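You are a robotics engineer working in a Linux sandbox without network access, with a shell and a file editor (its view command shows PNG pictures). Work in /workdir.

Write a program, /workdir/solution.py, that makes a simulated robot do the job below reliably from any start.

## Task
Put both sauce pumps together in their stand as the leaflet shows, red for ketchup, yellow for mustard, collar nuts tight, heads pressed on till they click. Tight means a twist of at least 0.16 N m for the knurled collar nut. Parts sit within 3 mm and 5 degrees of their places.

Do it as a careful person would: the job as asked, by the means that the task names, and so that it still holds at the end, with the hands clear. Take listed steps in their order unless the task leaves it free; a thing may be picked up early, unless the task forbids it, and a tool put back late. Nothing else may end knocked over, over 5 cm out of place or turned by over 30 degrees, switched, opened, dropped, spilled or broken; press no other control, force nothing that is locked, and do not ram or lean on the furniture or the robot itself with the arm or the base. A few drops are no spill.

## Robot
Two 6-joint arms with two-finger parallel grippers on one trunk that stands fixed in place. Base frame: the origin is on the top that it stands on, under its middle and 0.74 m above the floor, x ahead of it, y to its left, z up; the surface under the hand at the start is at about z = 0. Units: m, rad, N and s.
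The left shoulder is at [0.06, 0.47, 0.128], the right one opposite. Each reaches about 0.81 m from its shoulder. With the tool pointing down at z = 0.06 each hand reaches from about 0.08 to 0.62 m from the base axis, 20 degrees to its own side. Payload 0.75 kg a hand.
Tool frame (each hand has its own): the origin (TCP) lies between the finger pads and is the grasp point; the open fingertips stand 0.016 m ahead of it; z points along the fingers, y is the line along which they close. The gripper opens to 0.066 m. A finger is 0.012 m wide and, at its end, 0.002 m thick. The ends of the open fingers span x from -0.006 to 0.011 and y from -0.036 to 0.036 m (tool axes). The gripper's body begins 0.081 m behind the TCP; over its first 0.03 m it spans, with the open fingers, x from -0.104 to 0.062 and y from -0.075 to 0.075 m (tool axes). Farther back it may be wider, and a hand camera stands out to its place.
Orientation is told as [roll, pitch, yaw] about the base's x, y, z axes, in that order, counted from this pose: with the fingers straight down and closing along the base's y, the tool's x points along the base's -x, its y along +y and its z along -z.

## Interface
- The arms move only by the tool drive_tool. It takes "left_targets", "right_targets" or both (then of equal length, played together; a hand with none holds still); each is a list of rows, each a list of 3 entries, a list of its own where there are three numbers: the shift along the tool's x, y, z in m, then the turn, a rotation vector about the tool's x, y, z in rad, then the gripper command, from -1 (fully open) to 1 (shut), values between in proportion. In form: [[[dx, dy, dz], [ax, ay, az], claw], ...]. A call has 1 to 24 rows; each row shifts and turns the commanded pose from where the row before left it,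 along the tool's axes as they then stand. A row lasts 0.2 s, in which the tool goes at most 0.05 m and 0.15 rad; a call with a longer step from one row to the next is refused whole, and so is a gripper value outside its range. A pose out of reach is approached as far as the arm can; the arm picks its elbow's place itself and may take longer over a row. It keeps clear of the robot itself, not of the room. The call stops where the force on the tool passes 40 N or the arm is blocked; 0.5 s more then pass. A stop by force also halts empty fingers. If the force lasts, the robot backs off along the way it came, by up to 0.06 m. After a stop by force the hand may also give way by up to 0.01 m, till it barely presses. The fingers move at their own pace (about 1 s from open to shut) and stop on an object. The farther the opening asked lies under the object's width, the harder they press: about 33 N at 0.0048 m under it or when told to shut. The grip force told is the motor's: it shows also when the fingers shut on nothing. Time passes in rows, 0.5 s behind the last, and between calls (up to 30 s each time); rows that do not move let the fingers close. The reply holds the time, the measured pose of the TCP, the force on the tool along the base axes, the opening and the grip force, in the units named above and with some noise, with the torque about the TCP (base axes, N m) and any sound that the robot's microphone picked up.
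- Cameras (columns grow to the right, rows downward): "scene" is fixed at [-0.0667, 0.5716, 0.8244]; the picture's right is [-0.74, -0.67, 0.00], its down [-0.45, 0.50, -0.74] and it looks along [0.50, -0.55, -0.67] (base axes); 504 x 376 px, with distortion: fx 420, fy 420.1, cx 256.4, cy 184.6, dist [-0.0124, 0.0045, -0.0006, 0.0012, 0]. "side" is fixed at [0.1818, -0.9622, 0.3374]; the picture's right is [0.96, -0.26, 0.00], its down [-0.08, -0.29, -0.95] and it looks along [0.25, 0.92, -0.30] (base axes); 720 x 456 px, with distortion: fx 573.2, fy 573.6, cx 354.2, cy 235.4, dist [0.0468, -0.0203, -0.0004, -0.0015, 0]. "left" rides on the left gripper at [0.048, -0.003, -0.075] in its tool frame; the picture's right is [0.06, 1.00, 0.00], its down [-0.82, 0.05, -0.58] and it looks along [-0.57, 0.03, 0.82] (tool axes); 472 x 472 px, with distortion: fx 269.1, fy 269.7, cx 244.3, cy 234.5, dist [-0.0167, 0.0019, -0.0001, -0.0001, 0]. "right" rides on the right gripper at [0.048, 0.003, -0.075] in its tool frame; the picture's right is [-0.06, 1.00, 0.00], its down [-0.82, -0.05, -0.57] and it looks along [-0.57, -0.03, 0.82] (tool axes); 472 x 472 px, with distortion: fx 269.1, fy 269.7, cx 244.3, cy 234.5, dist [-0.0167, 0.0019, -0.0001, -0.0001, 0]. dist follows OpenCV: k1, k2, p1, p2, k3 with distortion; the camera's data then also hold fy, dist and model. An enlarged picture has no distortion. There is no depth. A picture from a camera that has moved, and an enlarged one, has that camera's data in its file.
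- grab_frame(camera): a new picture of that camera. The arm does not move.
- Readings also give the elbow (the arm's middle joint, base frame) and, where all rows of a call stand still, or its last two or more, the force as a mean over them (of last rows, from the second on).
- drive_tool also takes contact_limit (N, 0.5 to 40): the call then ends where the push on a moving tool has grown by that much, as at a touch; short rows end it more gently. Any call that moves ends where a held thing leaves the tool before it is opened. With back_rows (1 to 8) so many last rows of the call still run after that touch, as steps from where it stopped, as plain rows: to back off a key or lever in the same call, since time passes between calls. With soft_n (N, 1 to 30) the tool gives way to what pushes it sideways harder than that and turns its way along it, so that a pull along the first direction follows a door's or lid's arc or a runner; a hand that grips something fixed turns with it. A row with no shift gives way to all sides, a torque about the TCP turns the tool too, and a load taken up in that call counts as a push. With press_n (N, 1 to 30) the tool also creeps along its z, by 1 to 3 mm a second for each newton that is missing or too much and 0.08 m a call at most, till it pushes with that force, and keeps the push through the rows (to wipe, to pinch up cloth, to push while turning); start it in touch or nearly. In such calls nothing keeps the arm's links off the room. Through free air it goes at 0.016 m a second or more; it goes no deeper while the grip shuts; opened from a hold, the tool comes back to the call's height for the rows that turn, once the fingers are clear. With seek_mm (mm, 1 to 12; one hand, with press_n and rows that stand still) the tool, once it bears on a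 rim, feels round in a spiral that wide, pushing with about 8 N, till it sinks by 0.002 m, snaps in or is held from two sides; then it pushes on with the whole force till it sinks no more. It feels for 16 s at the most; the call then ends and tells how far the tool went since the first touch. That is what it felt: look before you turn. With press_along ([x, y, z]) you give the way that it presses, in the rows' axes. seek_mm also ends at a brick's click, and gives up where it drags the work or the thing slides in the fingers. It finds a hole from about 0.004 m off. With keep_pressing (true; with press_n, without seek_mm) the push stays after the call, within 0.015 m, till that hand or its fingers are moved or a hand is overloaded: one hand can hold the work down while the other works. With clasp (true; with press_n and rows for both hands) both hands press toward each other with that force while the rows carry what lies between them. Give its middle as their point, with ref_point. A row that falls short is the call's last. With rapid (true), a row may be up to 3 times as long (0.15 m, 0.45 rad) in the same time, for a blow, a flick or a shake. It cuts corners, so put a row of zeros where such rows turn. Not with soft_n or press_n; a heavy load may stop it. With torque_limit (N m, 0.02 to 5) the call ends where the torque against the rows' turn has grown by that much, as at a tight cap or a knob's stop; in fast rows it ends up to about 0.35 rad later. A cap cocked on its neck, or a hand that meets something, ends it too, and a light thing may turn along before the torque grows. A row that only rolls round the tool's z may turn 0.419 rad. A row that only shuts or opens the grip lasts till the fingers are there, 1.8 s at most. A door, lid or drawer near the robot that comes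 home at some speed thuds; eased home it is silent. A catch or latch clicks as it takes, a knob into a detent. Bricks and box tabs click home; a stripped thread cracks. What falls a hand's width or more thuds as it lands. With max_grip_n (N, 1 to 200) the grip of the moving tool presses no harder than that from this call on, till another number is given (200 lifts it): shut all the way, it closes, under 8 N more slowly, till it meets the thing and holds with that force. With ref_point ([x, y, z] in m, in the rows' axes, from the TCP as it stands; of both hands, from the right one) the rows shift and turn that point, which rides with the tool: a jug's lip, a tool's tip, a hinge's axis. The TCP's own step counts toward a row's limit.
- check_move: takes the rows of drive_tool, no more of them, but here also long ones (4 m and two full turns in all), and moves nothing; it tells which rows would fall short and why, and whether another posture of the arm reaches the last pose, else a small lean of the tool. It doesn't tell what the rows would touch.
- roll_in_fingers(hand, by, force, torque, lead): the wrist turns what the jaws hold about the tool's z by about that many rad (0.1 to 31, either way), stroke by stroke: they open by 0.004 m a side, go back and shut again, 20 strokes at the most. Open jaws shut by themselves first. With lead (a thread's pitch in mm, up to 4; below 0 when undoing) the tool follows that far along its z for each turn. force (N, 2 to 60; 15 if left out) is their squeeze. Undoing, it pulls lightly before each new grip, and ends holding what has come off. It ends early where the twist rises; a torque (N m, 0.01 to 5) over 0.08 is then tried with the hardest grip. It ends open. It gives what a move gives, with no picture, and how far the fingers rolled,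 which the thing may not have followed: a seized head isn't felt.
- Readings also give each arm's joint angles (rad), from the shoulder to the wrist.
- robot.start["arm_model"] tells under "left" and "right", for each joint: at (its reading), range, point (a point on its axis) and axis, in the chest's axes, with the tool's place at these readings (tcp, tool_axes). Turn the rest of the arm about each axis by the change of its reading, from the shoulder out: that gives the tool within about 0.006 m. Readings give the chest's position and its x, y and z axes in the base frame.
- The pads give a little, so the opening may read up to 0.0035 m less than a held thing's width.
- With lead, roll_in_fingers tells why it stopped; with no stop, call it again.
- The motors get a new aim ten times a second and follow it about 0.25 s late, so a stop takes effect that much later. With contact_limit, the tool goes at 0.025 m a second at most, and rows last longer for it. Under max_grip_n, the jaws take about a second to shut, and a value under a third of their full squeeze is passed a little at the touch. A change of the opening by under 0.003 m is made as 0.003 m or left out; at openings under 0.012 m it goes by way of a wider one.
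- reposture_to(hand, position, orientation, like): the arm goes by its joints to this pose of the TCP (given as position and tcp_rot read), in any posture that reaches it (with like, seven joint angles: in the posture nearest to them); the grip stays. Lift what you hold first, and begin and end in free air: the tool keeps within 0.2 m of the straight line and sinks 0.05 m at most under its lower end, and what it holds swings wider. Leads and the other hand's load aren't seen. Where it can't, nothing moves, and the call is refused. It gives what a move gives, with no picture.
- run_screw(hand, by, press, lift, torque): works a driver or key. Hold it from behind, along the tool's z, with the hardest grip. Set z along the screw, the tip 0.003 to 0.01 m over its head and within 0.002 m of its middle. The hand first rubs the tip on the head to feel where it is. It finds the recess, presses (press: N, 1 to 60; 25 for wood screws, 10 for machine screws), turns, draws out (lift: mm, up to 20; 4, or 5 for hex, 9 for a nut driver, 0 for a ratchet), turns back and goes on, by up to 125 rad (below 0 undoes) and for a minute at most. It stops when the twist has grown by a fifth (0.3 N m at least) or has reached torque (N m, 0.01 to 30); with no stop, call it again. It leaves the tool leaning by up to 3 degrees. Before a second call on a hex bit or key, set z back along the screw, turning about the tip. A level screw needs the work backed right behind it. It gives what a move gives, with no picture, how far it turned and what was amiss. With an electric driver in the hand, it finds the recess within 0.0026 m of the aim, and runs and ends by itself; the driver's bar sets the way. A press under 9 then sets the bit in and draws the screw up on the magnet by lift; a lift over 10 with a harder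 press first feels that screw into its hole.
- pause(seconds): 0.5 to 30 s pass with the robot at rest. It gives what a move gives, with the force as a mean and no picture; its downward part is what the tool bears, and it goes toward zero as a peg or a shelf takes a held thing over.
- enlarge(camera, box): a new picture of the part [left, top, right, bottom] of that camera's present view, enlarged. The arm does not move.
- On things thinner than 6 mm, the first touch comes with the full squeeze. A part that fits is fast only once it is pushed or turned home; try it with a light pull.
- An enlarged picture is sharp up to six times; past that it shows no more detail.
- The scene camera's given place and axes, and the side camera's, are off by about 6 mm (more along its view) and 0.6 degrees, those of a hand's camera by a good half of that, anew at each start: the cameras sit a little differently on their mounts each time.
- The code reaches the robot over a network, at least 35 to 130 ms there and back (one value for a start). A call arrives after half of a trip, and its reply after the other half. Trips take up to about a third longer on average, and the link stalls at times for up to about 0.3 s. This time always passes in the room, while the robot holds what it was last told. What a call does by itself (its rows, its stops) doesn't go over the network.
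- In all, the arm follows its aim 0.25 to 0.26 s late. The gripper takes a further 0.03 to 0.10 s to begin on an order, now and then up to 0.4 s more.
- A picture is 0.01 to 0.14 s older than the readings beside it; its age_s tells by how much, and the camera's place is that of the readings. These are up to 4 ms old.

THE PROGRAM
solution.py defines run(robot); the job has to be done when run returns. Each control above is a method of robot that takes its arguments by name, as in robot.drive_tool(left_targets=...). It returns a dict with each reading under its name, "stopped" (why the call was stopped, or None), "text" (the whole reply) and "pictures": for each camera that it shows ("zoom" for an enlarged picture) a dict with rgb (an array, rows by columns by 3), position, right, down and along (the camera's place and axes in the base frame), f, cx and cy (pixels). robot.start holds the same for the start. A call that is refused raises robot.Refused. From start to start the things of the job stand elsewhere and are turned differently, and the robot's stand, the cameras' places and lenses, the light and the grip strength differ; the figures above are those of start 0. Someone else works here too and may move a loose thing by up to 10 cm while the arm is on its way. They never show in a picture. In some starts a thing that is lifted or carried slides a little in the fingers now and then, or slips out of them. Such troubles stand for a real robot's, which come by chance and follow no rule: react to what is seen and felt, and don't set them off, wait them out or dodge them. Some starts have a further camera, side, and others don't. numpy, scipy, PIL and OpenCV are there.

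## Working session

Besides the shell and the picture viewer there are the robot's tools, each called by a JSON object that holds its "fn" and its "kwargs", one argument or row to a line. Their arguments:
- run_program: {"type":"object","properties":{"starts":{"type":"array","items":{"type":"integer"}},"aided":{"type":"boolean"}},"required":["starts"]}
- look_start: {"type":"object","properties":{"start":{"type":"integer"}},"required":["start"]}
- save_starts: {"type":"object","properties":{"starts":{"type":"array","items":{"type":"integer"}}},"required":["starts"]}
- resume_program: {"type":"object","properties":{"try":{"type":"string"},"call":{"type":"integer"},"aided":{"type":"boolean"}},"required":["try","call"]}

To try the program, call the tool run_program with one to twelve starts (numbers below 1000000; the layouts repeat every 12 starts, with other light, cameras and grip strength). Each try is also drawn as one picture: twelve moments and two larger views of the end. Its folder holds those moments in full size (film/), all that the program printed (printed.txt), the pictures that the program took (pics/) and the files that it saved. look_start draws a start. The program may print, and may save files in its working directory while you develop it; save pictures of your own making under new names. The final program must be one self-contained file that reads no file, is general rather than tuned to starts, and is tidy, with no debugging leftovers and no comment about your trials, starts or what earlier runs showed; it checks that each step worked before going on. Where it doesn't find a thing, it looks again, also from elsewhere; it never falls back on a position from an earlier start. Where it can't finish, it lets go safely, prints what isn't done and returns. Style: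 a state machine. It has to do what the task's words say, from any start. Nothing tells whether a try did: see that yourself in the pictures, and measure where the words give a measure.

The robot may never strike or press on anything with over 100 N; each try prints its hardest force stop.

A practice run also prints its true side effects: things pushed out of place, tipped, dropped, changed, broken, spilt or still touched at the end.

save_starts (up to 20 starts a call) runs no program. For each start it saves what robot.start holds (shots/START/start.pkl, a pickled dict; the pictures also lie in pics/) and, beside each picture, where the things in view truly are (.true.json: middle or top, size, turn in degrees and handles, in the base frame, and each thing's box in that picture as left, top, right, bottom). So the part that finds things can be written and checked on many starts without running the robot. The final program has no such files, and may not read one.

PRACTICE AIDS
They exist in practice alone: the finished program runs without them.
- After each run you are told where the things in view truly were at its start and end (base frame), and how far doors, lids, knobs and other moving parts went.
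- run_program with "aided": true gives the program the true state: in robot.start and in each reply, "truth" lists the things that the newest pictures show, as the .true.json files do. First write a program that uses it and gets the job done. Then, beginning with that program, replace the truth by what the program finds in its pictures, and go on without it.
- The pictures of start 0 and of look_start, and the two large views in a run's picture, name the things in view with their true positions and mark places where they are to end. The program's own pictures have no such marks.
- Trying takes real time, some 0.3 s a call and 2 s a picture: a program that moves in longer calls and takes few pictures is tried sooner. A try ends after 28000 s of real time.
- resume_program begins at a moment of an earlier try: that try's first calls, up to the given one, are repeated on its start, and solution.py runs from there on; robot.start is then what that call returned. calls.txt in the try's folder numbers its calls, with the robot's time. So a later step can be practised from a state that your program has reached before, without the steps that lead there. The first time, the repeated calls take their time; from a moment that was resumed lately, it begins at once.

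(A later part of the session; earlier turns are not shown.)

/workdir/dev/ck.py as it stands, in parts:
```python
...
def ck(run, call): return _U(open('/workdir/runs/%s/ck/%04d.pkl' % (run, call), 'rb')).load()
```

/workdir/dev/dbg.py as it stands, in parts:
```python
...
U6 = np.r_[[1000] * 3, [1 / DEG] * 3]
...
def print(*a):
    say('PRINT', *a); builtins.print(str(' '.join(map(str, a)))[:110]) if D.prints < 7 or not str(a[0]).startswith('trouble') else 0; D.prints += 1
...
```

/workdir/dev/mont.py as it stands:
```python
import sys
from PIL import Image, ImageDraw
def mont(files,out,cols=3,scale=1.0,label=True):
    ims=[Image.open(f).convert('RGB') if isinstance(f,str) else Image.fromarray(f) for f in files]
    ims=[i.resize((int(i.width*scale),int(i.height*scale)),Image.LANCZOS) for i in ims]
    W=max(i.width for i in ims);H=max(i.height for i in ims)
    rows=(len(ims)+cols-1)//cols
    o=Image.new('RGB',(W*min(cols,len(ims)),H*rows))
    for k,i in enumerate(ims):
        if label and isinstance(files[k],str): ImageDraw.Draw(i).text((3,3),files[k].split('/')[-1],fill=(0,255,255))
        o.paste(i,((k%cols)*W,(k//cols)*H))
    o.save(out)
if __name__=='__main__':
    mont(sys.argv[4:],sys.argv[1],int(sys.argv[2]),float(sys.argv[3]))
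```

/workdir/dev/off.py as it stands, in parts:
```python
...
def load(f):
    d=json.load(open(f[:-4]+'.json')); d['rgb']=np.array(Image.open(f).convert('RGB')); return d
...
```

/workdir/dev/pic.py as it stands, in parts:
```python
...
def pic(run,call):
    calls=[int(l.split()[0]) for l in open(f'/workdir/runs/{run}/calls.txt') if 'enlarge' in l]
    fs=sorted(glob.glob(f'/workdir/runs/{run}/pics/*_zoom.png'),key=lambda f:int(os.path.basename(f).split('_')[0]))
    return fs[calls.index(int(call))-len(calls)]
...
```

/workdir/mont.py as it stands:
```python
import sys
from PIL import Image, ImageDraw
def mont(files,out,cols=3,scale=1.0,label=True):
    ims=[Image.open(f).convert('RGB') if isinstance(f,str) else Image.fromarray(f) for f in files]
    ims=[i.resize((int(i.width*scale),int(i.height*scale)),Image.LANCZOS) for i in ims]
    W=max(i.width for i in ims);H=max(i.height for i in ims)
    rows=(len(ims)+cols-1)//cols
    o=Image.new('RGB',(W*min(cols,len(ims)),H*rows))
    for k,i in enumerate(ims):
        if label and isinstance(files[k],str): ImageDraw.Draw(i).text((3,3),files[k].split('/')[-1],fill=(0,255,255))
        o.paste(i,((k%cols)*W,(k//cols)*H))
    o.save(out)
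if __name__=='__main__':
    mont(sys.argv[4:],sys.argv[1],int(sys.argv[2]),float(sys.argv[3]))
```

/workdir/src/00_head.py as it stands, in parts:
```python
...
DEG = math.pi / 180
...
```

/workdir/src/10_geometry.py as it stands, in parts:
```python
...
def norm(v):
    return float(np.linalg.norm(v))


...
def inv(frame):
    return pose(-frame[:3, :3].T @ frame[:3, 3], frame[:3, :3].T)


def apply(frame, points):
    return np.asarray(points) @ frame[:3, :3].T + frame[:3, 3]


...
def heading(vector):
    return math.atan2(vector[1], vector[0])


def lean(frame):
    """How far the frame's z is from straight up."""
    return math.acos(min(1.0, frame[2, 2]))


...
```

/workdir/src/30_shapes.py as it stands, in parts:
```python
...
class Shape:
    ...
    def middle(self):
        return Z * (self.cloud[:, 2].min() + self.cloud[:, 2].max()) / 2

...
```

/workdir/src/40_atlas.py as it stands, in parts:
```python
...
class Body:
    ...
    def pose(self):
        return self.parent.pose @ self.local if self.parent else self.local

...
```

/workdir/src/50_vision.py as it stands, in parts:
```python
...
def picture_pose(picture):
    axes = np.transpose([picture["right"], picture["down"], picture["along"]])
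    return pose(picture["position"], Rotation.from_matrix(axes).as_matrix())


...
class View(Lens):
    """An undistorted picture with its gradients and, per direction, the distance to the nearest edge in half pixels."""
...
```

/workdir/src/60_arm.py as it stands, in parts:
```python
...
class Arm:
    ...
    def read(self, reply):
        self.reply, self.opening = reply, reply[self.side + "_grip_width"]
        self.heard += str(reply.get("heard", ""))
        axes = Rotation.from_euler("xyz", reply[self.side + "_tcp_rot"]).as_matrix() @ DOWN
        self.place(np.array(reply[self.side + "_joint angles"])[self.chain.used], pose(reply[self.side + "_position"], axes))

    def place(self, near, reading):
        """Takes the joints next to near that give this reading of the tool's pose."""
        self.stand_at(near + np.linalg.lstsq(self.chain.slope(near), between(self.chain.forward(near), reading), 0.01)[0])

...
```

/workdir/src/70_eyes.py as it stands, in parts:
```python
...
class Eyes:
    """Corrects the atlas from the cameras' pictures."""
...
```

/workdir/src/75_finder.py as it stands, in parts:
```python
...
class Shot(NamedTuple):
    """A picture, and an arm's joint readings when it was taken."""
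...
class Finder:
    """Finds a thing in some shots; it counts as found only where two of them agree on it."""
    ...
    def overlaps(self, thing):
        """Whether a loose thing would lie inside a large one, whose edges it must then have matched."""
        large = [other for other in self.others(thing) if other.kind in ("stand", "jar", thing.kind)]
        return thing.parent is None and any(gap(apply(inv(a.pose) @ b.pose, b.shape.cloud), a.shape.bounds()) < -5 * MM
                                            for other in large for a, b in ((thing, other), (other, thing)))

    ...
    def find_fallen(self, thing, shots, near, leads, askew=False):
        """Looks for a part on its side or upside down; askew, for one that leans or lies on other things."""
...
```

View /tmp/m.png

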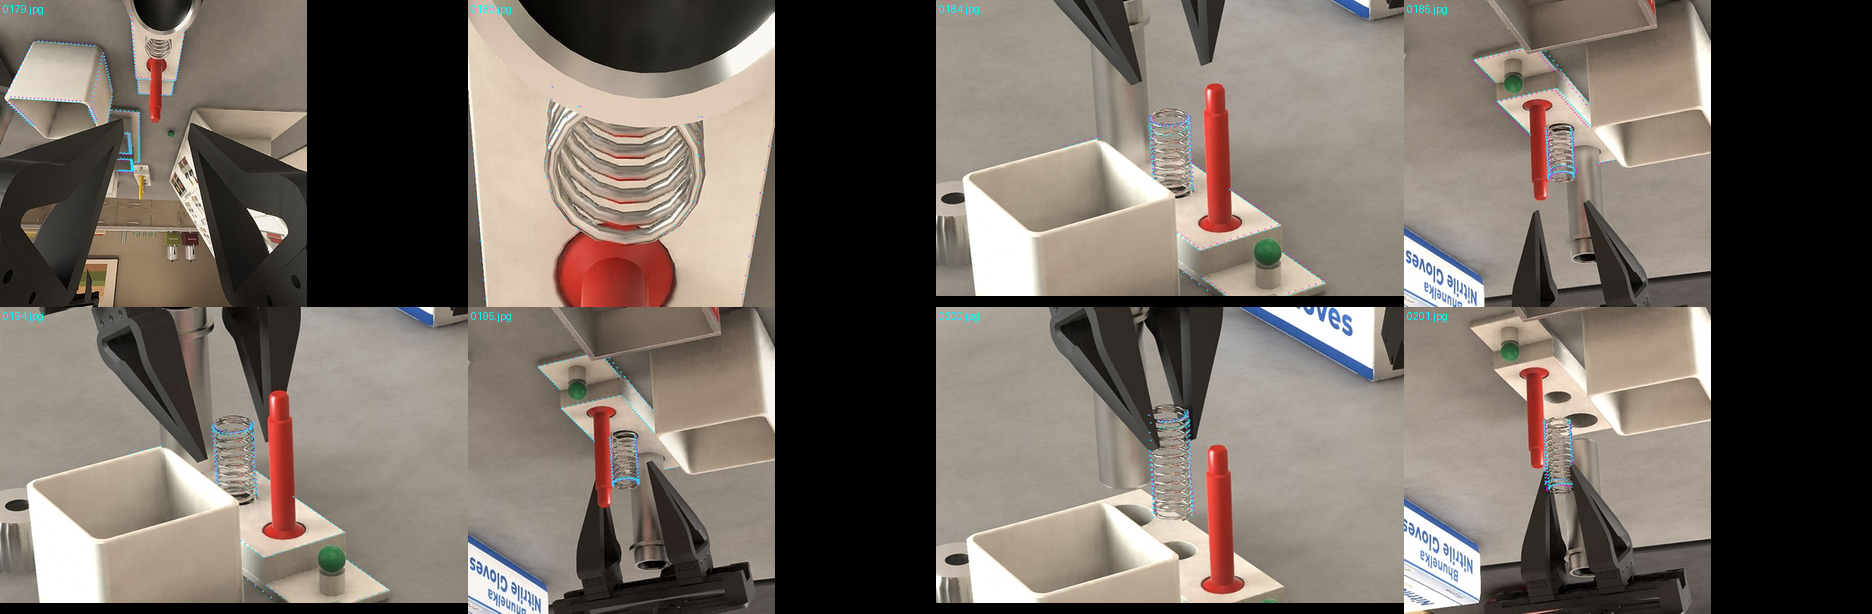

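```bash
cd /workdir; cat dev/m1.py dev/ck.py dev/pic.py dev/m2.py; cat src/50_vision.py
```

```text
exec(open('/workdir/dev/ck.py').read())
sys.path.insert(0,'/workdir/dev'); from pic import pic
run='033_start26'
job=ck(run,106); cell=job.cell; jar=job.part
moves={c:r for c,k,a,r in pickle.load(open(f'/workdir/runs/{run}/moves.pkl','rb'))}
shots=[]
for c in [86,88,90,92,94,96,98,100,104,106]:
    arm=cell.arms[c>102]; p=load(pic(run,c)); r=moves[c-1]
    arm.read(r); shots.append(Shot(arm,arm.joints,View(p,arm.camera)))
mont('/tmp/m.png',5,0.7,[pic(run,c) for c in [86,88,90,92,94,96,98,100,104,106]]) if 0 else print(' '.join(pic(run,c) for c in [86,88,90,92,94,96,98,100,104,106]),file=open('/tmp/fs','w'))
f=cell.finder; base=jar.pose; mid=apply(base,Z*40*MM)
for k in range(4):
    saved=cell.atlas.save()
    jar.settle(None,pose(mid)@flat(yaw=k*math.pi/2)@pose(-mid)@base,spread(3*MM,3*MM,1*MM,1*DEG,1*DEG,2*DEG))
    v=f.votes(jar,shots); v2=f.votes(jar,shots)
    print(k,'mouth',jar.pose[:3,2],np.array(v)*100,round(sum(v),2),np.array(v2)*100,round(sum(v2),2))
    cell.atlas.restore(saved)
# offline access to a checkpoint:  exec, then job = ck(run, call)
exec(open('/workdir/dev/off.py').read())
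class _U(pickle.Unpickler):
    def persistent_load(s, p): return None if p == 'robot' else SHAPES[p[6:]] if p.startswith('shape:') else globals()[p[6:]]
def ck(run, call): return _U(open('/workdir/runs/%s/ck/%04d.pkl' % (run, call), 'rb')).load()
import sys,glob,os
def pic(run,call):
    calls=[int(l.split()[0]) for l in open(f'/workdir/runs/{run}/calls.txt') if 'enlarge' in l]
    fs=sorted(glob.glob(f'/workdir/runs/{run}/pics/*_zoom.png'),key=lambda f:int(os.path.basename(f).split('_')[0]))
    return fs[calls.index(int(call))-len(calls)]
if __name__=='__main__': print(' '.join(pic(sys.argv[1],c) for c in sys.argv[2:]))
exec(open('/workdir/dev/ck.py').read())
rng=np.random.default_rng(int(sys.argv[3]))
job=ck(sys.argv[1],int(sys.argv[2])); cell=job.cell
def tl(t): return math.copysign(math.acos(np.clip(-t[2,2],-1,1))/DEG,-t[2,0])
for spec in sys.argv[4:]:
  kind,ang=spec.split(':')
  for colour in COLOURS:
    part=job.parts[kind,colour]; saved=cell.atlas.save(); job.steps=[('set in',kind,colour)]
    st=part.shape.stance(Y*float(ang)*DEG)
    while True:
        f=flat(*(part.pose[:2,3]+rng.normal(0,.07,2)),0,rng.uniform(0,7))@st
        if gap(apply(inv(f),cell.cloud(part)),part.shape.bounds())>.004: break
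    part.settle(None,f,loose(.001,.01)); out=[]; t0=time.process_time()
    try:
        for _ in range(5):
            job.choose(); w=job.way; held=job.planner().bring(job.arm,inv(job.grip),w)[1]
            out.append('%s%.0f>%.0f %s'%(job.arm.side[0],tl(part.pose@job.grip),tl(w[-1].at()@inv(held)),'IN' if w[0].guide else 'lie' if lean(w[0].mouth)>1 else 'up'))
            if w[0].guide: break
            part.settle(None,w[-1].at(),loose(.001,.01))
    except Trouble as e: out.append('FAIL')
    print(colour,spec,f[:2,3]*1e3,'top to %.0f'%(heading(f[:3,2])/DEG),out,'cpu %.0f'%(time.process_time()-t0),flush=True); cell.atlas.restore(saved)
# ---------------------------------------------------------------- fitting shapes to pictures

BINS = 8


def picture_pose(picture):
    axes = np.transpose([picture["right"], picture["down"], picture["along"]])
    return pose(picture["position"], Rotation.from_matrix(axes).as_matrix())


def direction_bin(vectors):
    return np.round(np.arctan2(vectors[..., 1], vectors[..., 0]) * BINS / math.pi).astype(int) % BINS


class Lens:
    """A pinhole camera's picture plane."""

    def __init__(self, picture):
        self.focal, self.centre = picture["f"], np.array([picture["cx"], picture["cy"]])
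        self.size = np.array(np.shape(picture["rgb"])[1::-1])

    def project(self, points):
        return points[..., :2] / np.maximum(points[..., 2:], 1e-3) * self.focal + self.centre

    def shows(self, points, border=3):
        spots = self.project(points)
        return (points[..., 2] > 0.02) & (spots > border).all(-1) & (spots < self.size - 1 - border).all(-1)

    def rays(self, spots):
        spots = (np.asarray(spots, float) - self.centre) / self.focal
        return np.concatenate([spots, np.ones_like(spots[..., :1])], -1)

    def trace(self, frame, points, tangents):
        """For edge points of a thing at frame: spots, normals, and the spots' slopes for a step of the frame."""
        placed = apply(frame, points)
        depth = np.maximum(placed[:, 2:], 1e-3)
        by_shift = np.zeros((len(points), 2, 3))
        by_shift[:, 0, 0] = by_shift[:, 1, 1] = 1
        by_shift[:, :, 2] = -placed[:, :2] / depth
        by_shift *= (self.focal / depth)[:, None]
        by_turn = np.cross((placed - frame[:3, 3])[:, None], by_shift)
        along = np.einsum("nij,nj->ni", by_shift, tangents @ frame[:3, :3].T)
        normals = along[:, ::-1] * (-1, 1) / (np.linalg.norm(along, axis=1, keepdims=True) + 1e-9)
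        return self.project(placed), normals, np.concatenate([by_shift, by_turn], 2)


class View(Lens):
    """An undistorted picture with its gradients and, per direction, the distance to the nearest edge in half pixels."""

    FAINT = 173  # the gradients are scaled so that this is the faintest edge that counts

    def __init__(self, picture, camera):
        super().__init__(picture)
        self.camera, self.rgb = camera, np.asarray(picture["rgb"], np.uint8)
        smooth = cv2.GaussianBlur(self.rgb.astype(np.float32), (0, 0), 0.9)
        level = cv2.GaussianBlur(smooth.mean(2), (0, 0), 5)[..., None] + 30
        gx, gy = (cv2.Sobel(smooth, cv2.CV_32F, *order, scale=1 / 8) / level for order in ((1, 0), (0, 1)))
        xx, xy, yy = ((a * b).sum(2) for a, b in ((gx, gx), (gx, gy), (gy, gy)))
        scale = self.FAINT / max(0.014, 2.5 * float(np.percentile(np.sqrt(xx + yy), 30)))
        self.gradients = [np.clip(g * scale, -32000, 32000).astype(np.int16) for g in (gx, gy)]
        edges = cv2.Canny(*self.gradients, 100, 180, L2gradient=True) > 0
        turn = np.arctan2(2 * xy, xx - yy) / 2 * BINS / math.pi
        blanks = [(~edges | (abs(wrap(turn - k, BINS)) > 0.95)).astype(np.uint8) for k in range(BINS)]
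        self.distance = np.array([cv2.convertScaleAbs(cv2.distanceTransform(blank, cv2.DIST_L2, 3), alpha=2) for blank in blanks])
        red, green, blue = smooth.transpose(2, 0, 1) + 4
        table = np.median(smooth[:self.size[1] // 3].sum(2))
        self.colours = {"red": (red > 1.6 * green) & (red > 1.6 * blue),
                        "yellow": (green > 1.9 * blue) & (red > green) & (red < 1.6 * green),
                        "green": (green > 1.25 * red) & (green > 1.1 * blue),
                        "dark": smooth.sum(2) < 0.75 * table}

    def pixels(self, spots):
        return tuple(np.clip(np.rint(spots[..., i]).astype(np.intp), 0, self.size[i] - 1) for i in (1, 0))

    def nearness(self, spots, bins, reach):
        """1 on an edge of the right direction, falling to 0 beyond reach pixels."""
        y, x = self.pixels(spots)
        return np.exp(-0.5 * np.square(np.minimum(self.distance[bins, y, x].astype(np.float32) / (2 * reach), 9)))

    def crossings(self, spots, normals, reach):
        """How far along each normal the likeliest edge lies, and how clear it is (0 to 1)."""
        offsets = np.arange(-reach - 0.5, reach + 0.6, 0.5)
        places = (spots[:, None] + offsets[:, None] * normals[:, None]).astype(np.float32)
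        gx, gy = (cv2.remap(g, places, None, cv2.INTER_LINEAR) / self.FAINT for g in self.gradients)
        nx, ny = normals[:, None, :1], normals[:, None, 1:]
        profile = np.linalg.norm(gx * nx + gy * ny, axis=2) - np.linalg.norm(gx * ny - gy * nx, axis=2)
        middle = profile[:, 1:-1]
        peaks = (middle >= profile[:, :-2]) & (middle > profile[:, 2:]) & (middle > 1)
        merit = peaks * np.sqrt(np.clip(middle, 0, 8)) * np.exp(-0.5 * (offsets[1:-1] / (0.6 * reach)) ** 2)
        rows, best = np.arange(len(spots)), merit.argmax(1) + 1
        before, peak, after = (profile[rows, best + k] for k in (-1, 0, 1))
        found = merit.max(1) > 0
        offset = offsets[best] + 0.25 * (before - after) / np.minimum(before - 2 * peak + after, -1e-9)
        return np.where(found, offset, 0), found * np.clip(peak / 2.5, 0, 1)


class Camera(Body):
    """A camera on an arm's hand, or in the room."""

    ON_HAND = spread(3.5 * MM, 3.5 * MM, 5.5 * MM, 0.5 * DEG, 0.5 * DEG, 0.5 * DEG)
    IN_ROOM = loose(8 * MM, 0.6 * DEG)

    def __init__(self, robot, atlas, name, arm=None):
        picture = robot.start["pictures"][name]
        self.robot, self.name, self.lens, self.mount = robot, name, Lens(picture), picture_pose(picture)
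        if arm:
            self.mount = inv(arm.chain.forward(arm.joints)) @ self.mount
        super().__init__(atlas, arm, self.mount, self.ON_HAND if arm else self.IN_ROOM)

    def view(self, box=None):
        """A new view of this part of its picture."""
        box = [0, 0, *self.lens.size] if box is None else box
        picture = self.robot.enlarge(camera=self.name, box=[int(edge) for edge in box])["pictures"]["zoom"]
        if self.parent:
            self.parent.place(self.parent.joints, picture_pose(picture) @ inv(self.mount))
        return View(picture, self)


class Fit:
    """The step, likely under cov, that lays a thing's visible edges best onto a view's edges."""

    SCATTER = 1.2
    FLOOR = spread(0.1 * MM, 0.1 * MM, 0.2 * MM, 0.15 * DEG, 0.15 * DEG, 0.1 * DEG)
    SIZE_ERROR = 0.15 * MM

    def __init__(self, view, frame, cov, points, tangents):
        self.view, self.frame, self.points, self.tangents = view, frame, points, tangents
        farther = np.r_[apply(frame, points.mean(0)), 0, 0, 0] * self.SIZE_ERROR / norm(points.std(0))
        floor = self.FLOOR + np.outer(farther, farther) + sliding(0.3 * frame[2, 3] / view.focal, 0)
        self.cov = cov + floor
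        self.prior = np.linalg.inv(self.cov)
        _, self.quality, self.step, information, pull = max(map(self.refine, self.search()), key=lambda fit: fit[0])
        soften = np.linalg.inv(np.eye(6) + information @ floor)
        self.information, self.pull = soften @ information, soften @ pull
        self.surprise = math.sqrt(self.step @ self.prior @ self.step)

    def search(self):
        """A few different good steps, found by annealing a cloud of guesses."""
        thin = slice(None, None, 1 + len(self.points) // 160)
        spots, normals, slopes = self.view.trace(self.frame, self.points[thin], self.tangents[thin])
        across, bins = np.einsum("ni,nij->nj", normals, slopes), direction_bin(normals)
        stiffness = across.T @ across / len(across)
        self.blur = math.sqrt(np.trace(stiffness @ self.cov))
        reach = max(1.5, 0.4 * self.blur)
        random = np.random.default_rng(0)
        guesses = random.standard_normal((2000 if reach > 3 else 500, 6)) @ np.linalg.cholesky(self.cov).T * 1.3
        guesses[0] = 0
        while True:
            moved = spots + (guesses @ slopes.reshape(-1, 6).T).reshape(len(guesses), -1, 2)
            merit = self.view.nearness(moved, bins, reach).mean(1) - 0.004 * ((guesses @ self.prior) * guesses).sum(1)
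            ranked = guesses[np.argsort(-merit)[:300]]
            last, reach = reach < 1.3, max(1.2, 0.7 * reach)
            kept = self.distinct(ranked, stiffness, 1.5 if last else 0.7 * reach, 3 if last else 24)
            if last:
                return kept
            jitter = np.linalg.cholesky(np.linalg.inv(2 * self.prior + 3 * stiffness / reach ** 2))
            guesses = np.r_[kept, np.repeat(kept, 30, 0) + random.standard_normal((30 * len(kept), 6)) @ jitter.T]

    @staticmethod
    def distinct(ranked, stiffness, apart, count):
        kept = []
        while len(ranked) and len(kept) < count:
            kept.append(ranked[0])
            gaps = ranked - ranked[0]
            ranked = ranked[((gaps @ stiffness) * gaps).sum(1) > apart ** 2]
        return np.array(kept)

    def refine(self, step):
        """Robust least squares from this step: merit, quality, step, information and pull."""
        for reach in (4, 3, 3, 2, 2, 2):
            spots, normals, slopes = self.view.trace(nudge(self.frame, step), self.points, self.tangents)
            across = np.einsum("ni,nij->nj", normals, slopes)
            offsets, clear = self.view.crossings(spots, normals, reach)
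            weights = clear / (1 + (offsets / (0.4 * reach)) ** 2) / self.SCATTER ** 2
            information = across.T @ (across * weights[:, None])
            pull = across.T @ (weights * (offsets + across @ step))
            step = np.linalg.solve(information + self.prior, pull)
        quality = float(np.mean(np.minimum(2 * clear, 1) * np.exp(-0.5 * (offsets / 1.2) ** 2)))
        return quality - 0.004 * step @ self.prior @ step, quality, step, information, pull
```

```bash
cd /workdir && cat src/30_shapes.py
```

```text
# ---------------------------------------------------------------- the parts' shapes (given in mm)

def steps(low, high, pitch):
    return np.linspace(low, high, max(2, int(math.ceil((high - low) / pitch)) + 1))


def grid(*ranges):
    return np.array(list(itertools.product(*ranges)), float)


def circle(count):
    angles = np.linspace(0, 2 * math.pi, count, endpoint=False)
    return np.c_[np.cos(angles), np.sin(angles), np.zeros(count)]


class Shape:
    """Edges and coloured spots to match in pictures, and solids that hide things and must not be touched."""

    def __init__(self, turns=1):
        """turns: in how many ways round its axis it is the same."""
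        self.turns = turns
        self.points, self.tangents, self.cloud = np.zeros((3, 0, 3))
        self.tubes, self.balls, self.boxes, self.drums, self.spots = [], [], [], [], []

    def paint(self, colour, points):
        """Marks points of this colour; None stands for the pump's own."""
        self.spots += [(np.multiply(point, MM), colour) for point in points]

    def curve(self, points, tangents):
        self.points = np.r_[self.points, np.asarray(points) * MM]
        self.tangents = np.r_[self.tangents, np.broadcast_to(tangents, np.shape(points))]

    def line(self, start, end, count):
        way = np.subtract(end, start)
        self.curve(start + (np.arange(count)[:, None] + 0.5) / count * way, unit(way))

    def rectangle(self, xs, ys, z, pitch, corner=0.0):
        for y in ys:
            self.line((xs[0] + corner, y, z), (xs[1] - corner, y, z), round((xs[1] - xs[0]) / pitch))
        for x in xs:
            self.line((x, ys[0] + corner, z), (x, ys[1] - corner, z), round((ys[1] - ys[0]) / pitch))

    def square(self, half, z, pitch, corner=0.0):
        self.rectangle((-half, half), (-half, half), z, pitch, corner)

    def ring(self, radius, z, count):
        self.curve(circle(count) * radius + Z * z, np.cross(Z, circle(count)))

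    def tube(self, start, end, radius, count):
        self.tubes.append((np.multiply(start, MM), np.multiply(end, MM), radius * MM, count))

    def box(self, xs, ys, zs):
        self.boxes.append(np.sort([xs, ys, zs]).T * MM)
        xs, ys, zs = (steps(low, high, 8 * MM) for low, high in self.boxes[-1].T)
        self.cloud = np.r_[self.cloud, grid(xs, ys, zs[-1:]), grid(xs[[0, -1]], ys[[0, -1]], zs[:-1])]

    def drum(self, radius, low, high):
        self.drums.append(np.multiply((radius, low, high), MM))
        rings = [circle(8 + int(radius / 1.5)) * radius + Z * z for z in steps(low, high, 10)]
        self.cloud = np.r_[self.cloud, np.concatenate(rings + [[Z * high]]) * MM]

    def bounds(self):
        """Boxes round all the solids."""
        return np.array(self.boxes + [[(-r, -r, low), (r, r, high)] for r, low, high in self.drums])

    def middle(self):
        return Z * (self.cloud[:, 2].min() + self.cloud[:, 2].max()) / 2

    def stance(self, tilt):
        """Its pose on the table when it is tipped by this rotation vector."""
        axes = rot(tilt)
        return pose((*(-axes @ self.middle())[:2], -(self.cloud @ axes[2]).min()), axes)

    def edges(self, eye):
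        """Points and tangents of all edges, with the outlines of round parts as seen from eye."""
        points, tangents = [self.points], [self.tangents]
        for start, end, radius, count in self.tubes:
            axis = unit(end - start)
            sight = eye - start - axis * ((eye - start) @ axis)
            near = min(radius / norm(sight), 0.999)
            side = np.cross(axis, unit(sight)) * math.sqrt(1 - near * near)
            middle = start + (np.arange(count)[:, None] + 0.5) / count * (end - start) + radius * near * unit(sight)
            points += [middle + radius * side, middle - radius * side]
            tangents.append(np.tile(axis, (2 * count, 1)))
        for centre, radius, count in self.balls:
            sight, near = unit(eye - centre), radius / norm(eye - centre)
            across = unit(np.cross(sight, (0.6, 0.8, 0)))
            spokes = circle(count)[:, :2] @ [across, np.cross(sight, across)]
            points.append(centre + radius * (near * sight + math.sqrt(1 - near * near) * spokes))
            tangents.append(np.cross(sight, spokes))
        return np.concatenate(points), np.concatenate(tangents)

    def hides(self, points, eye, skin=0.4 * MM):
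        """Which of the points lie behind a solid, seen from eye."""
        ray = eye - points
        ray = np.where(abs(ray) < 1e-9, 1e-9, ray)
        hidden = np.zeros(len(points), bool)
        for low, high in self.boxes:
            a, b = (low + skin - points) / ray, (high - skin - points) / ray
            hidden |= np.maximum(np.minimum(a, b).max(1), 0) < np.minimum(np.maximum(a, b).min(1), 1)
        for radius, low, high in self.drums:
            square, mixed = (ray[:, :2] ** 2).sum(1), (ray[:, :2] * points[:, :2]).sum(1)
            root = np.sqrt(np.maximum(mixed ** 2 - square * ((points[:, :2] ** 2).sum(1) - (radius - skin) ** 2), 0))
            a, b = (low + skin - points[:, 2]) / ray[:, 2], (high - skin - points[:, 2]) / ray[:, 2]
            enter = np.maximum.reduce([(-mixed - root) / square, np.minimum(a, b), 0 * a])
            leave = np.minimum.reduce([(-mixed + root) / square, np.maximum(a, b), 1 + 0 * a])
            hidden |= enter < leave
        return hidden


BAY_X = {"red": -56.1, "yellow": 56.1}
BAY_Y, BAY_FLOOR = 9.1, 8.5


def stand_shape():
    shape = Shape()
    shape.rectangle((-111.8, 111.8), (-65, 65), BAY_FLOOR, 7)
    shape.box((-111.8, 111.8), (-65, 65), (0, BAY_FLOOR))
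    for colour, x in BAY_X.items():
        shape.paint(colour, grid((x - 28, x, x + 28), (-56, -45), [BAY_FLOOR]))
        for half in (38.5, 42.3):
            shape.rectangle((x - half, x + half), (BAY_Y - half, BAY_Y + half), 40.8, 7)
        shape.rectangle((x - 37, x + 37), (-61.5, -39.6), BAY_FLOOR, 5)
        front = BAY_Y - 42.3
        shape.line((x - 37.1, front, 13.2), (x + 37.1, front, 13.2), 12)
        for side in (-1, 1):
            shape.line((x + side * 37.1, front, 13.2), (x + side * 37.1, front, 40.2), 5)
            shape.box((x + side * 38.5, x + side * 42.3), (BAY_Y - 42.3, BAY_Y + 42.3), (0, 41))
            shape.box((x - 42.3, x + 42.3), (BAY_Y + side * 38.5, BAY_Y + side * 42.3), (0, 41))
    return shape


def rack_shape():
    shape = Shape()
    shape.rectangle((-91.7, 50.4), (-24, 24), 19.5, 4)
    shape.line((90.4, -24, 5), (90.4, 24, 5), 12)
    for y in (-24, 24):
        shape.line((50.4, y, 5), (90.4, y, 5), 10)
        shape.line((-91.7, y, 0), (90.4, y, 0), 24)
    shape.box((-91.7, 50.4), (-24, 24), (0, 19.5))
    shape.box((50.4, 90.4), (-24, 24), (0, 5))
    return shape


def jar_shape():
    shape = Shape(turns=4)
    shape.square(37.5, 79.4, 4, corner=6)
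    shape.square(34.7, 79.4, 4, corner=6)
    shape.square(37.5, 0.5, 5, corner=6)
    for x, y in grid((-32.5, 32.5), (-32.5, 32.5)):
        shape.tube((x, y, 4), (x, y, 76), 5, 12)
    for side in (-1, 1):
        shape.box((side * 34.5, side * 37.5), (-34, 34), (0, 80))
        shape.box((-34, 34), (side * 34.5, side * 37.5), (0, 80))
    shape.box((-35.5, 35.5), (-35.5, 35.5), (0, 76))
    return shape


def lid_shape():
    shape = Shape(turns=4)
    shape.square(40, 10.6, 3.5)
    shape.square(40, 7, 7)
    shape.ring(17.2, 27, 30)
    shape.ring(15.3, 27, 30)
    shape.tube((0, 0, 13), (0, 0, 25), 18, 4)
    shape.paint("dark", grid((-30, 30), (-30, 30), [10.6]))
    shape.box((-40, 40), (-40, 40), (7, 10.6))
    shape.box((-33, 33), (-33, 33), (0, 7))
    shape.drum(17.5, 7, 27)
    return shape


def barrel_shape():
    shape = Shape(turns=12)
    shape.tube((0, 0, 3), (0, 0, 88), 14, 24)
    shape.ring(14, 0.5, 24)
    shape.ring(17.5, 90, 16)
    shape.ring(17.5, 93, 30)
    shape.tube((0, 0, 95), (0, 0, 103), 14, 3)
    shape.ring(14, 104, 30)
    shape.ring(11.9, 104, 30)
    shape.ring(10.9, 102.7, 30)
    shape.drum(14, 0, 103)
    shape.drum(17.5, 90, 93)
    return shape


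def ball_shape():
    shape = Shape(turns=24)
    shape.balls.append((np.zeros(3), 7 * MM, 36))
    shape.paint("green", [(0, 0, 6)])
    shape.drum(6, -7, 6)
    return shape


def spring_shape():
    shape = Shape(turns=24)
    shape.tube((0, 0, 2), (0, 0, 54), 9.75, 20)
    shape.ring(9.75, 55, 30)
    shape.drum(9.75, 0, 56)
    return shape


def piston_shape():
    shape = Shape(turns=12)
    shape.tube((0, 0, 20), (0, 0, 73), 5.85, 24)
    shape.tube((0, 0, 77), (0, 0, 86), 4.7, 5)
    shape.ring(3.7, 88, 16)
    shape.ring(5.85, 75, 16)
    shape.ring(10.3, 14.3, 32)
    shape.ring(10.1, 0.7, 32)
    shape.tube((0, 0, 2), (0, 0, 13), 10.3, 6)
    shape.paint(None, [(0, 0, 87)])
    shape.drum(10.3, 0.5, 14.3)
    shape.drum(5.85, 14.3, 75)
    shape.drum(4.7, 75, 87)
    return shape


def nut_shape():
    shape = Shape(turns=24)
    shape.ring(20, 26, 48)
    shape.ring(6.7, 26, 36)
    shape.ring(22.6, 0, 36)
    shape.ring(20, 0, 36)
    shape.tube((0, 0, 3), (0, 0, 20), 22.9, 6)
    shape.drum(23, 0, 22)
    shape.drum(20, 22, 26)
    return shape


def head_shape():
    shape = Shape()
    shape.ring(15.6, 21.2, 36)
    shape.ring(16, 0, 36)
    shape.tube((0, 0, 2), (0, 0, 19), 16, 6)
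    shape.tube((0, -19, 16.2), (0, -48, 14.7), 3.9, 18)
    shape.paint(None, [*(circle(4) * 9 + Z * 23), *grid([0], (-24, -33, -42, -50), [19])])
    shape.drum(15.8, 0, 21)
    shape.drum(11.5, 21, 23.6)
    shape.box((-3, 3), (-49, -16), (12.6, 18.4))
    shape.box((-3, 3), (-59, -49), (5, 17))
    return shape


def leaflet_shape():
    shape, board = Shape(), pose(axes=rot(X * 60 * DEG))
    shape.rectangle((-212, 212), (7.6, 308), 0, 9)
    for up in (103.5, 190.6, 278):
        shape.line((-203, up, 0), (203, up, 0), 36)
    for x in (-101.4, 0, 101.4):
        shape.line((x, 103.5, 0), (x, 278, 0), 16)
    shape.points, shape.tangents = apply(board, shape.points), apply(board, shape.tangents)
    shape.paint("red", apply(board, [(95, 58, 0), (95, 27, 0), (-60, 30, 0), (-42, 86, 0), (-178, 220, 0)]))
    shape.paint("yellow", apply(board, [(155, 58, 0), (155, 27, 0), (-8, 28, 0), (-6, 82, 0), (-137, 212, 0)]))
    shape.box((-212, 212), (0, 170), (0, 4))
    shape.boxes += [np.array([(-212, 0.58 * z + 13, z), (212, 0.58 * z + 28, z + 20)]) * MM for z in range(6, 250, 20)]
    shape.cloud = np.r_[shape.cloud[::5], apply(board, grid(steps(-216, 216, 14), steps(0, 312, 14), [4]) * MM)]
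    return shape


SHAPES = {"stand": stand_shape(), "rack": rack_shape(), "jar": jar_shape(), "lid": lid_shape(),
          "barrel": barrel_shape(), "ball": ball_shape(), "spring": spring_shape(),
          "piston": piston_shape(), "nut": nut_shape(), "head": head_shape(), "leaflet": leaflet_shape()}

FINGER_TIP = 16 * MM
FINGER_SLABS = [((8, 16), (-5, 9.5), 5.5), ((0, 8), (-8, 11), 9), ((-14, 0), (-13, 14), 15),
                ((-34, -14), (-22, 20), 26), ((-81, -34), (-34, 27), 28)]
HAND_BOXES = [((-31, 31), (-81, 81), (-116, -76)), ((34, 70), (-24, 24), (-104, -66)),
              ((-126, -31), (-31, 31), (-151, -80)), ((-45, 45), (-45, 45), (-235, -110))]


def finger_shape(opening):
    """Both fingers in the tool's frame."""
    shape, half = Shape(), opening / MM / 2
    for side in (-1, 1):
        inner, outer = np.array([-2.18, side * half, 16]), np.array([7.76, side * (half + 1.83), 16])
        shape.line(inner, (7.76, side * half, 16), 10)
        shape.line(inner, inner + np.array([-0.359, side * 0.1, -1]) * 45, 24)
        shape.line(outer, outer + np.array([0.205, side * 0.42, -1]) * 26, 16)
    return shape


def limb(start, end, radius):
    """A round solid between two points of the room, and its pose."""
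    shape = Shape()
    shape.drums.append((radius, 0.0, norm(end - start)))
    return shape, pose(start, pointing(end - start))


def hand_boxes(opening):
    """Boxes round the fingers, the gripper's body and its cameras, in the tool's frame."""
    half = opening / MM / 2
    fingers = [(xs, (side * half, side * (half + thick)), zs) for zs, xs, thick in FINGER_SLABS for side in (-1, 1)]
    return np.sort(fingers + HAND_BOXES).transpose(0, 2, 1) * MM
```

```bash
cd /workdir && cat dev/off.py | head -40; cat > dev/sh.py <<'EOF'
exec(open('/workdir/dev/ck.py').read())
sys.path.insert(0,'/workdir/dev'); from pic import pic
def enl(run,a,b):
    out=[]
    for l in open(f'/workdir/runs/{run}/calls.txt'):
        if 'enlarge' in l and a<=int(l.split()[0])<=b: out.append(int(l.split()[0]))
    return out
def shots_of(job,run,a,b):
    cell=job.cell; moves={c:r for c,k,x,r in pickle.load(open(f'/workdir/runs/{run}/moves.pkl','rb'))}; shots=[]
    for c in enl(run,a,b):
        p=load(pic(run,c)); r=moves[max(k for k in moves if k<c)]
        for x in cell.arms: x.read(r)
        cam=min([x.camera for x in cell.arms]+cell.eyes.fixed,key=lambda k:norm(k.pose[:3,3]-p['position']))
        arm=cam.parent or shots[-1].arm
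        if cam.parent: arm.place(arm.joints,picture_pose(p)@inv(cam.mount))
        v=View(p,cam); v.n=c; shots.append(Shot(arm,arm.joints,v))
    return shots
EOF
grep enlarge runs/037_start41/calls.txt | sed -n 20,40p | cut -c1-100 | head -3; python3 mont.py /tmp/m.png 4 0.9 $(python3 dev/pic.py 037_start41 $(grep enlarge runs/037_start41/calls.txt | awk '$1>57 && $1<82{print $1}' | head -8))
```

```text
import glob,json,pickle,sys,os,time
sys.path.insert(0,'/workdir')
exec('\n\n'.join(open(f).read() for f in sorted(glob.glob('/workdir/src/*.py'))))
from PIL import Image
from mont import mont
np.set_printoptions(precision=1,suppress=True,linewidth=200)
U6 = np.r_[[1000] * 3, [1 / DEG] * 3]
def load(f):
    d=json.load(open(f[:-4]+'.json')); d['rgb']=np.array(Image.open(f).convert('RGB')); return d
class Fake:
    def __init__(s,n): s.start=pickle.load(open(f'/workdir/shots/{n}/start.pkl','rb'))
def show(arm,pic):
    reading=picture_pose(pic)@inv(arm.mount); arm.place(arm.chain.inverse(reading),reading); return View(pic)
def scene0(atlas):
    things=[]
    def add(kind, name, parent, local, cov): things.append(Thing(atlas, kind, name, parent, local, cov)); return things[-1]
    r = math.radians; c = on_table(1 * MM, 1 * DEG)
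    add('stand', 'stand', None, flat(.375, -.144, 0, r(-85)), c)
    add('jar', 'jar L', None, flat(.378, .032, 0, r(-84)), c); add('jar', 'jar R', None, flat(.391, -.323, 0, r(-77)), c)
    add('lid', 'lid L', None, flat(.213, .03, 0, r(-100)), c); add('lid', 'lid R', None, flat(.191, -.341, 0, r(-76)), c)
    add('nut', 'nut L', None, flat(.366, .139), c); add('nut', 'nut R', None, flat(.365, -.489), c)
    add('head', 'head L', None, flat(.2, .165, 0, r(-80)) @ flat(0, .0215), c)
    for n, f in (('L', flat(.508, .196, 0, r(-85))), ('R', flat(.502, -.486, 0, r(91)))):
        rack = add('rack', 'rack ' + n, None, f @ flat(.066), c)
        for k, x, z in (('barrel', -66, 5), ('spring', -16, 5), ('piston', 30, 5), ('ball', 74, 15)): add(k, k + ' ' + n, rack, flat(x * MM, 0, z * MM), loose(.5 * MM, 1 * DEG))
    return things
44 102.5 s enlarge
47 107.1 s enlarge
52 118.8 s enlarge
```

View /tmp/m.png

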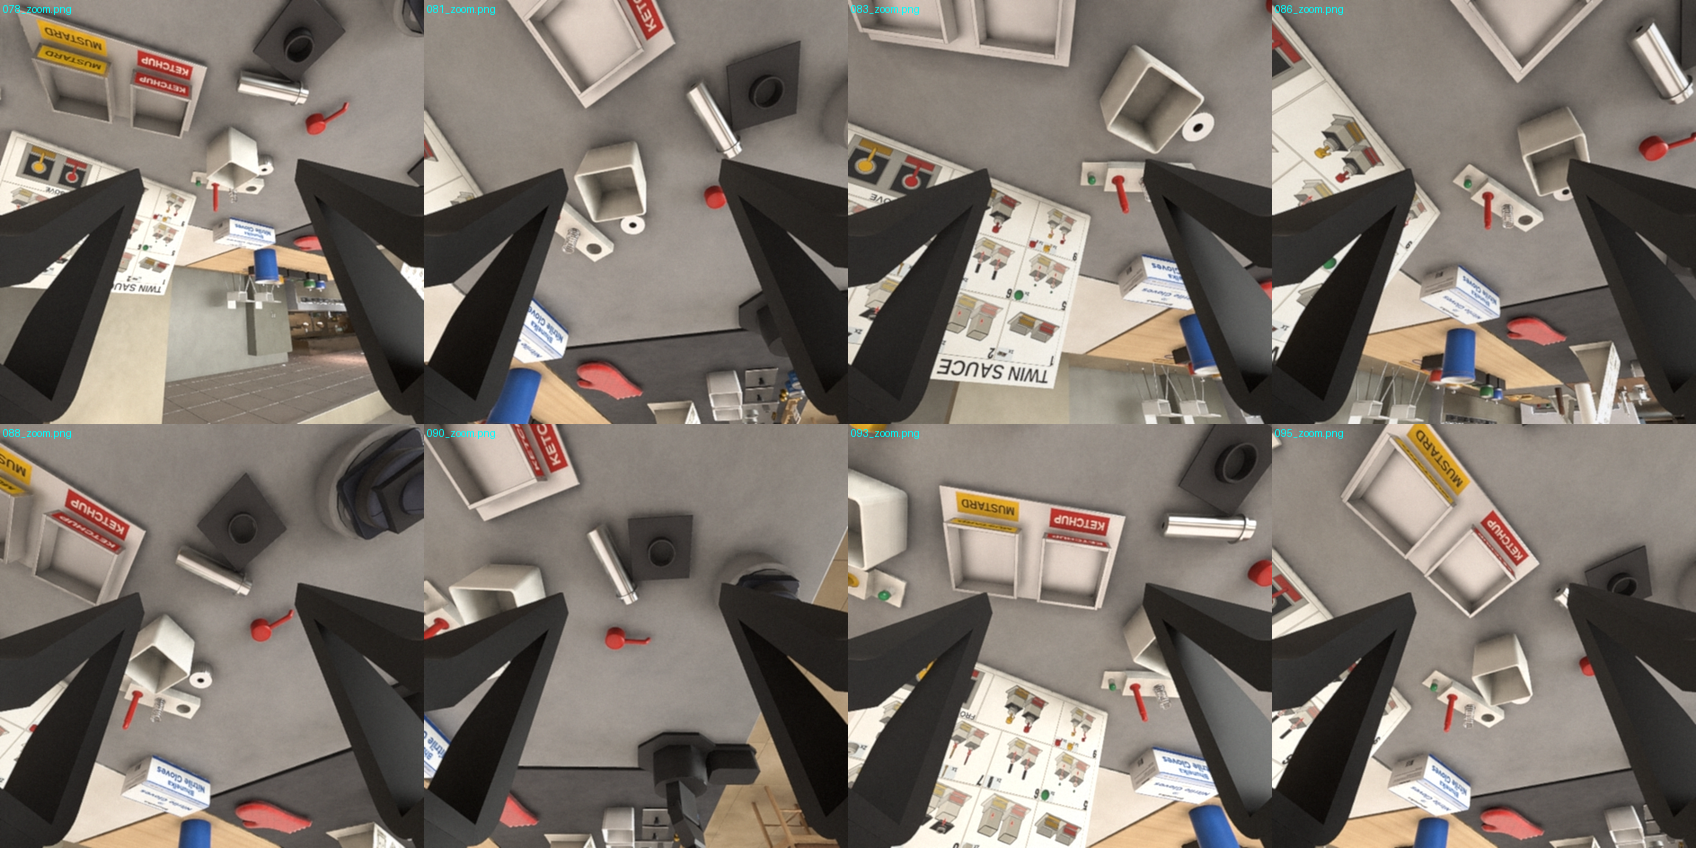

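```bash
cd /workdir && cat > dev/m3.py <<'EOF'
exec(open('/workdir/dev/sh.py').read())
run,c,b=sys.argv[1],int(sys.argv[2]),int(sys.argv[3])
job=ck(run,c); part=job.part; f=job.cell.finder; shots=shots_of(job,run,c,b); centre=part.pose[:3,3]*(1,1,0)
_g=Finder.guesses
def g(s,*a):
    r=_g(s,*a); print([(round(x[0],2),x[2].n,apply(x[3],part.shape.middle())*1e3,round(lean(x[3])/DEG),round(heading(x[3][:3,2])/DEG)) for x in r[:6]]); return r[:int(sys.argv[4])]
Finder.guesses=g
_f=Eyes.fit
def ff(s,v,t):
    r=_f(s,v,t)
    print('   ',v.n,r[0] and 'n%d q%.2f b%.1f s%.1f %s'%(len(r[0].points),r[0].quality,r[0].blur,r[0].surprise,r[0].step*U6)); return r
Eyes.fit=ff
_c=Finder.confirm
def cc(s,*a):
    r=_c(s,*a); print('  ->',r,apply(part.pose,part.shape.middle())*1e3,lean(part.pose)/DEG,s.overlaps(part)); return r
Finder.confirm=cc
print(f.find_fallen(part,shots,(centre,.16),shots))
EOF
python3 dev/m3.py 037_start41 57 63 4
```

```text
Traceback (most recent call last):
  File "/workdir/dev/m3.py", line 17, in <module>
    print(f.find_fallen(part,shots,(centre,.16),shots))
          ~~~~~~~~~~~~~^^^^^^^^^^^^^^^^^^^^^^^^^^^^^^^
  File "<string>", line 1372, in find_fallen
  File "/workdir/dev/m3.py", line 6, in g
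    r=_g(s,*a); print([(round(x[0],2),x[2].n,apply(x[3],part.shape.middle())*1e3,round(lean(x[3])/DEG),round(heading(x[3][:3,2])/DEG)) for x in r[:6]]); return r[:int(sys.argv[4])]
                                      ^^^^^^
AttributeError: 'Shot' object has no attribute 'n'
```

```bash
cd /workdir && sed -i 's/x\[2\].n/x[2].view.n/' dev/m3.py; python3 dev/m3.py 037_start41 57 63 4
```

```text
[(0.33, 63, array([ 283.3, -114.4,   17.5]), 90, -158), (0.31, 61, array([160.3,   2.6,  51.5]), 0, 0), (0.26, 63, array([211.3, -48.4,  17.5]), 90, -72), (0.23, 63, array([ 250.3, -129.4,   51.5]), 180, -14), (0.22, 61, array([ 247.3, -168.4,   17.5]), 90, 110), (0.21, 63, array([226.3, -78.4,  51.5]), 0, 0)]
    63 n134 q0.41 b5.5 s2.4 [-2.3  3.7  5.2 -8.   4.8 -2.5]
  -> False [ 283.3 -114.4   17.5] 90.0 True
    61 n172 q0.44 b10.2 s1.5 [-3.2 -2.7  0.7  2.4 -1.1 -2.3]
  -> False [160.3   2.6  51.5] 0.0 False
    63 n188 q0.34 b5.6 s1.3 [ 0.6  2.   2.8 -6.7  3.1  3.3]
  -> False [211.3 -48.4  17.5] 90.0 False
    63 n92 q0.64 b10.0 s1.9 [-6.  -1.6 -1.2  2.7 -1.8 -3.2]
    61 n100 q0.32 b2.6 s2.5 [ 5.8 -2.4 -0.9  0.2  0.7  0.7]
  -> False [ 258.1 -135.7   51.7] 175.73159343913065 True
False
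```

```bash
cd /workdir && cp -r src bak/src_037 && grep -h -A3 "DROP" runs/037_start45/log.txt | tail -5; grep -E "STATE search" runs/037_start4[56]/log.txt | cut -c1-110; grep -E "find|turn_right" runs/037_start45/log.txt | tail -3; python3 mont.py /tmp/m.png 4 0.75 $(for i in 0 1 2 3 4 5 6 7 8 9 10 11; do echo shots/$i/pics/000_scene.png; done)
```

```text
--
DROP the yellow pump's head [ 240.2 -410.7   78.8]
  LANDED red pump head [0.224, 0.065, 0.012] 0 -80.0
PRINT trouble: dropped on purpose
STATE recover c455 t744 real859 cpu157 the yellow pump's head 
runs/037_start45/log.txt:STATE search c75 t133 real249 cpu61 the red pump's ball 
runs/037_start45/log.txt:STATE search c196 t329 real450 cpu93 the red pump's ball 
runs/037_start45/log.txt:STATE search c317 t525 real641 cpu124 the red pump's ball 
runs/037_start45/log.txt:STATE search c459 t750 real863 cpu157 the yellow pump's head 
runs/037_start46/log.txt:STATE search c59 t130 real249 cpu61 the red pump's nut 
runs/037_start46/log.txt:STATE search c131 t242 real365 cpu79 the red pump's nut 
runs/037_start46/log.txt:STATE search c430 t793 real1112 cpu315 the yellow pump's ball 
runs/037_start46/log.txt:STATE search c547 t984 real1290 cpu340 the yellow pump's ball 
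runs/037_start46/log.txt:STATE search c624 t1114 real1418 cpu363 the yellow pump's ball 
   turn_right the yellow pump's head 4 False [ 299.5 -380.7   -0. ] yaw 152 lean 0 cpu 0.3
   find_fallen the yellow pump's head 10 True [ 309.5 -387.3   17.4] yaw -91 lean 98 cpu 6.4
   turn_right the yellow pump's head 4 True [ 309.4 -387.9   16.6] yaw -87 lean 98 cpu 0.2
```

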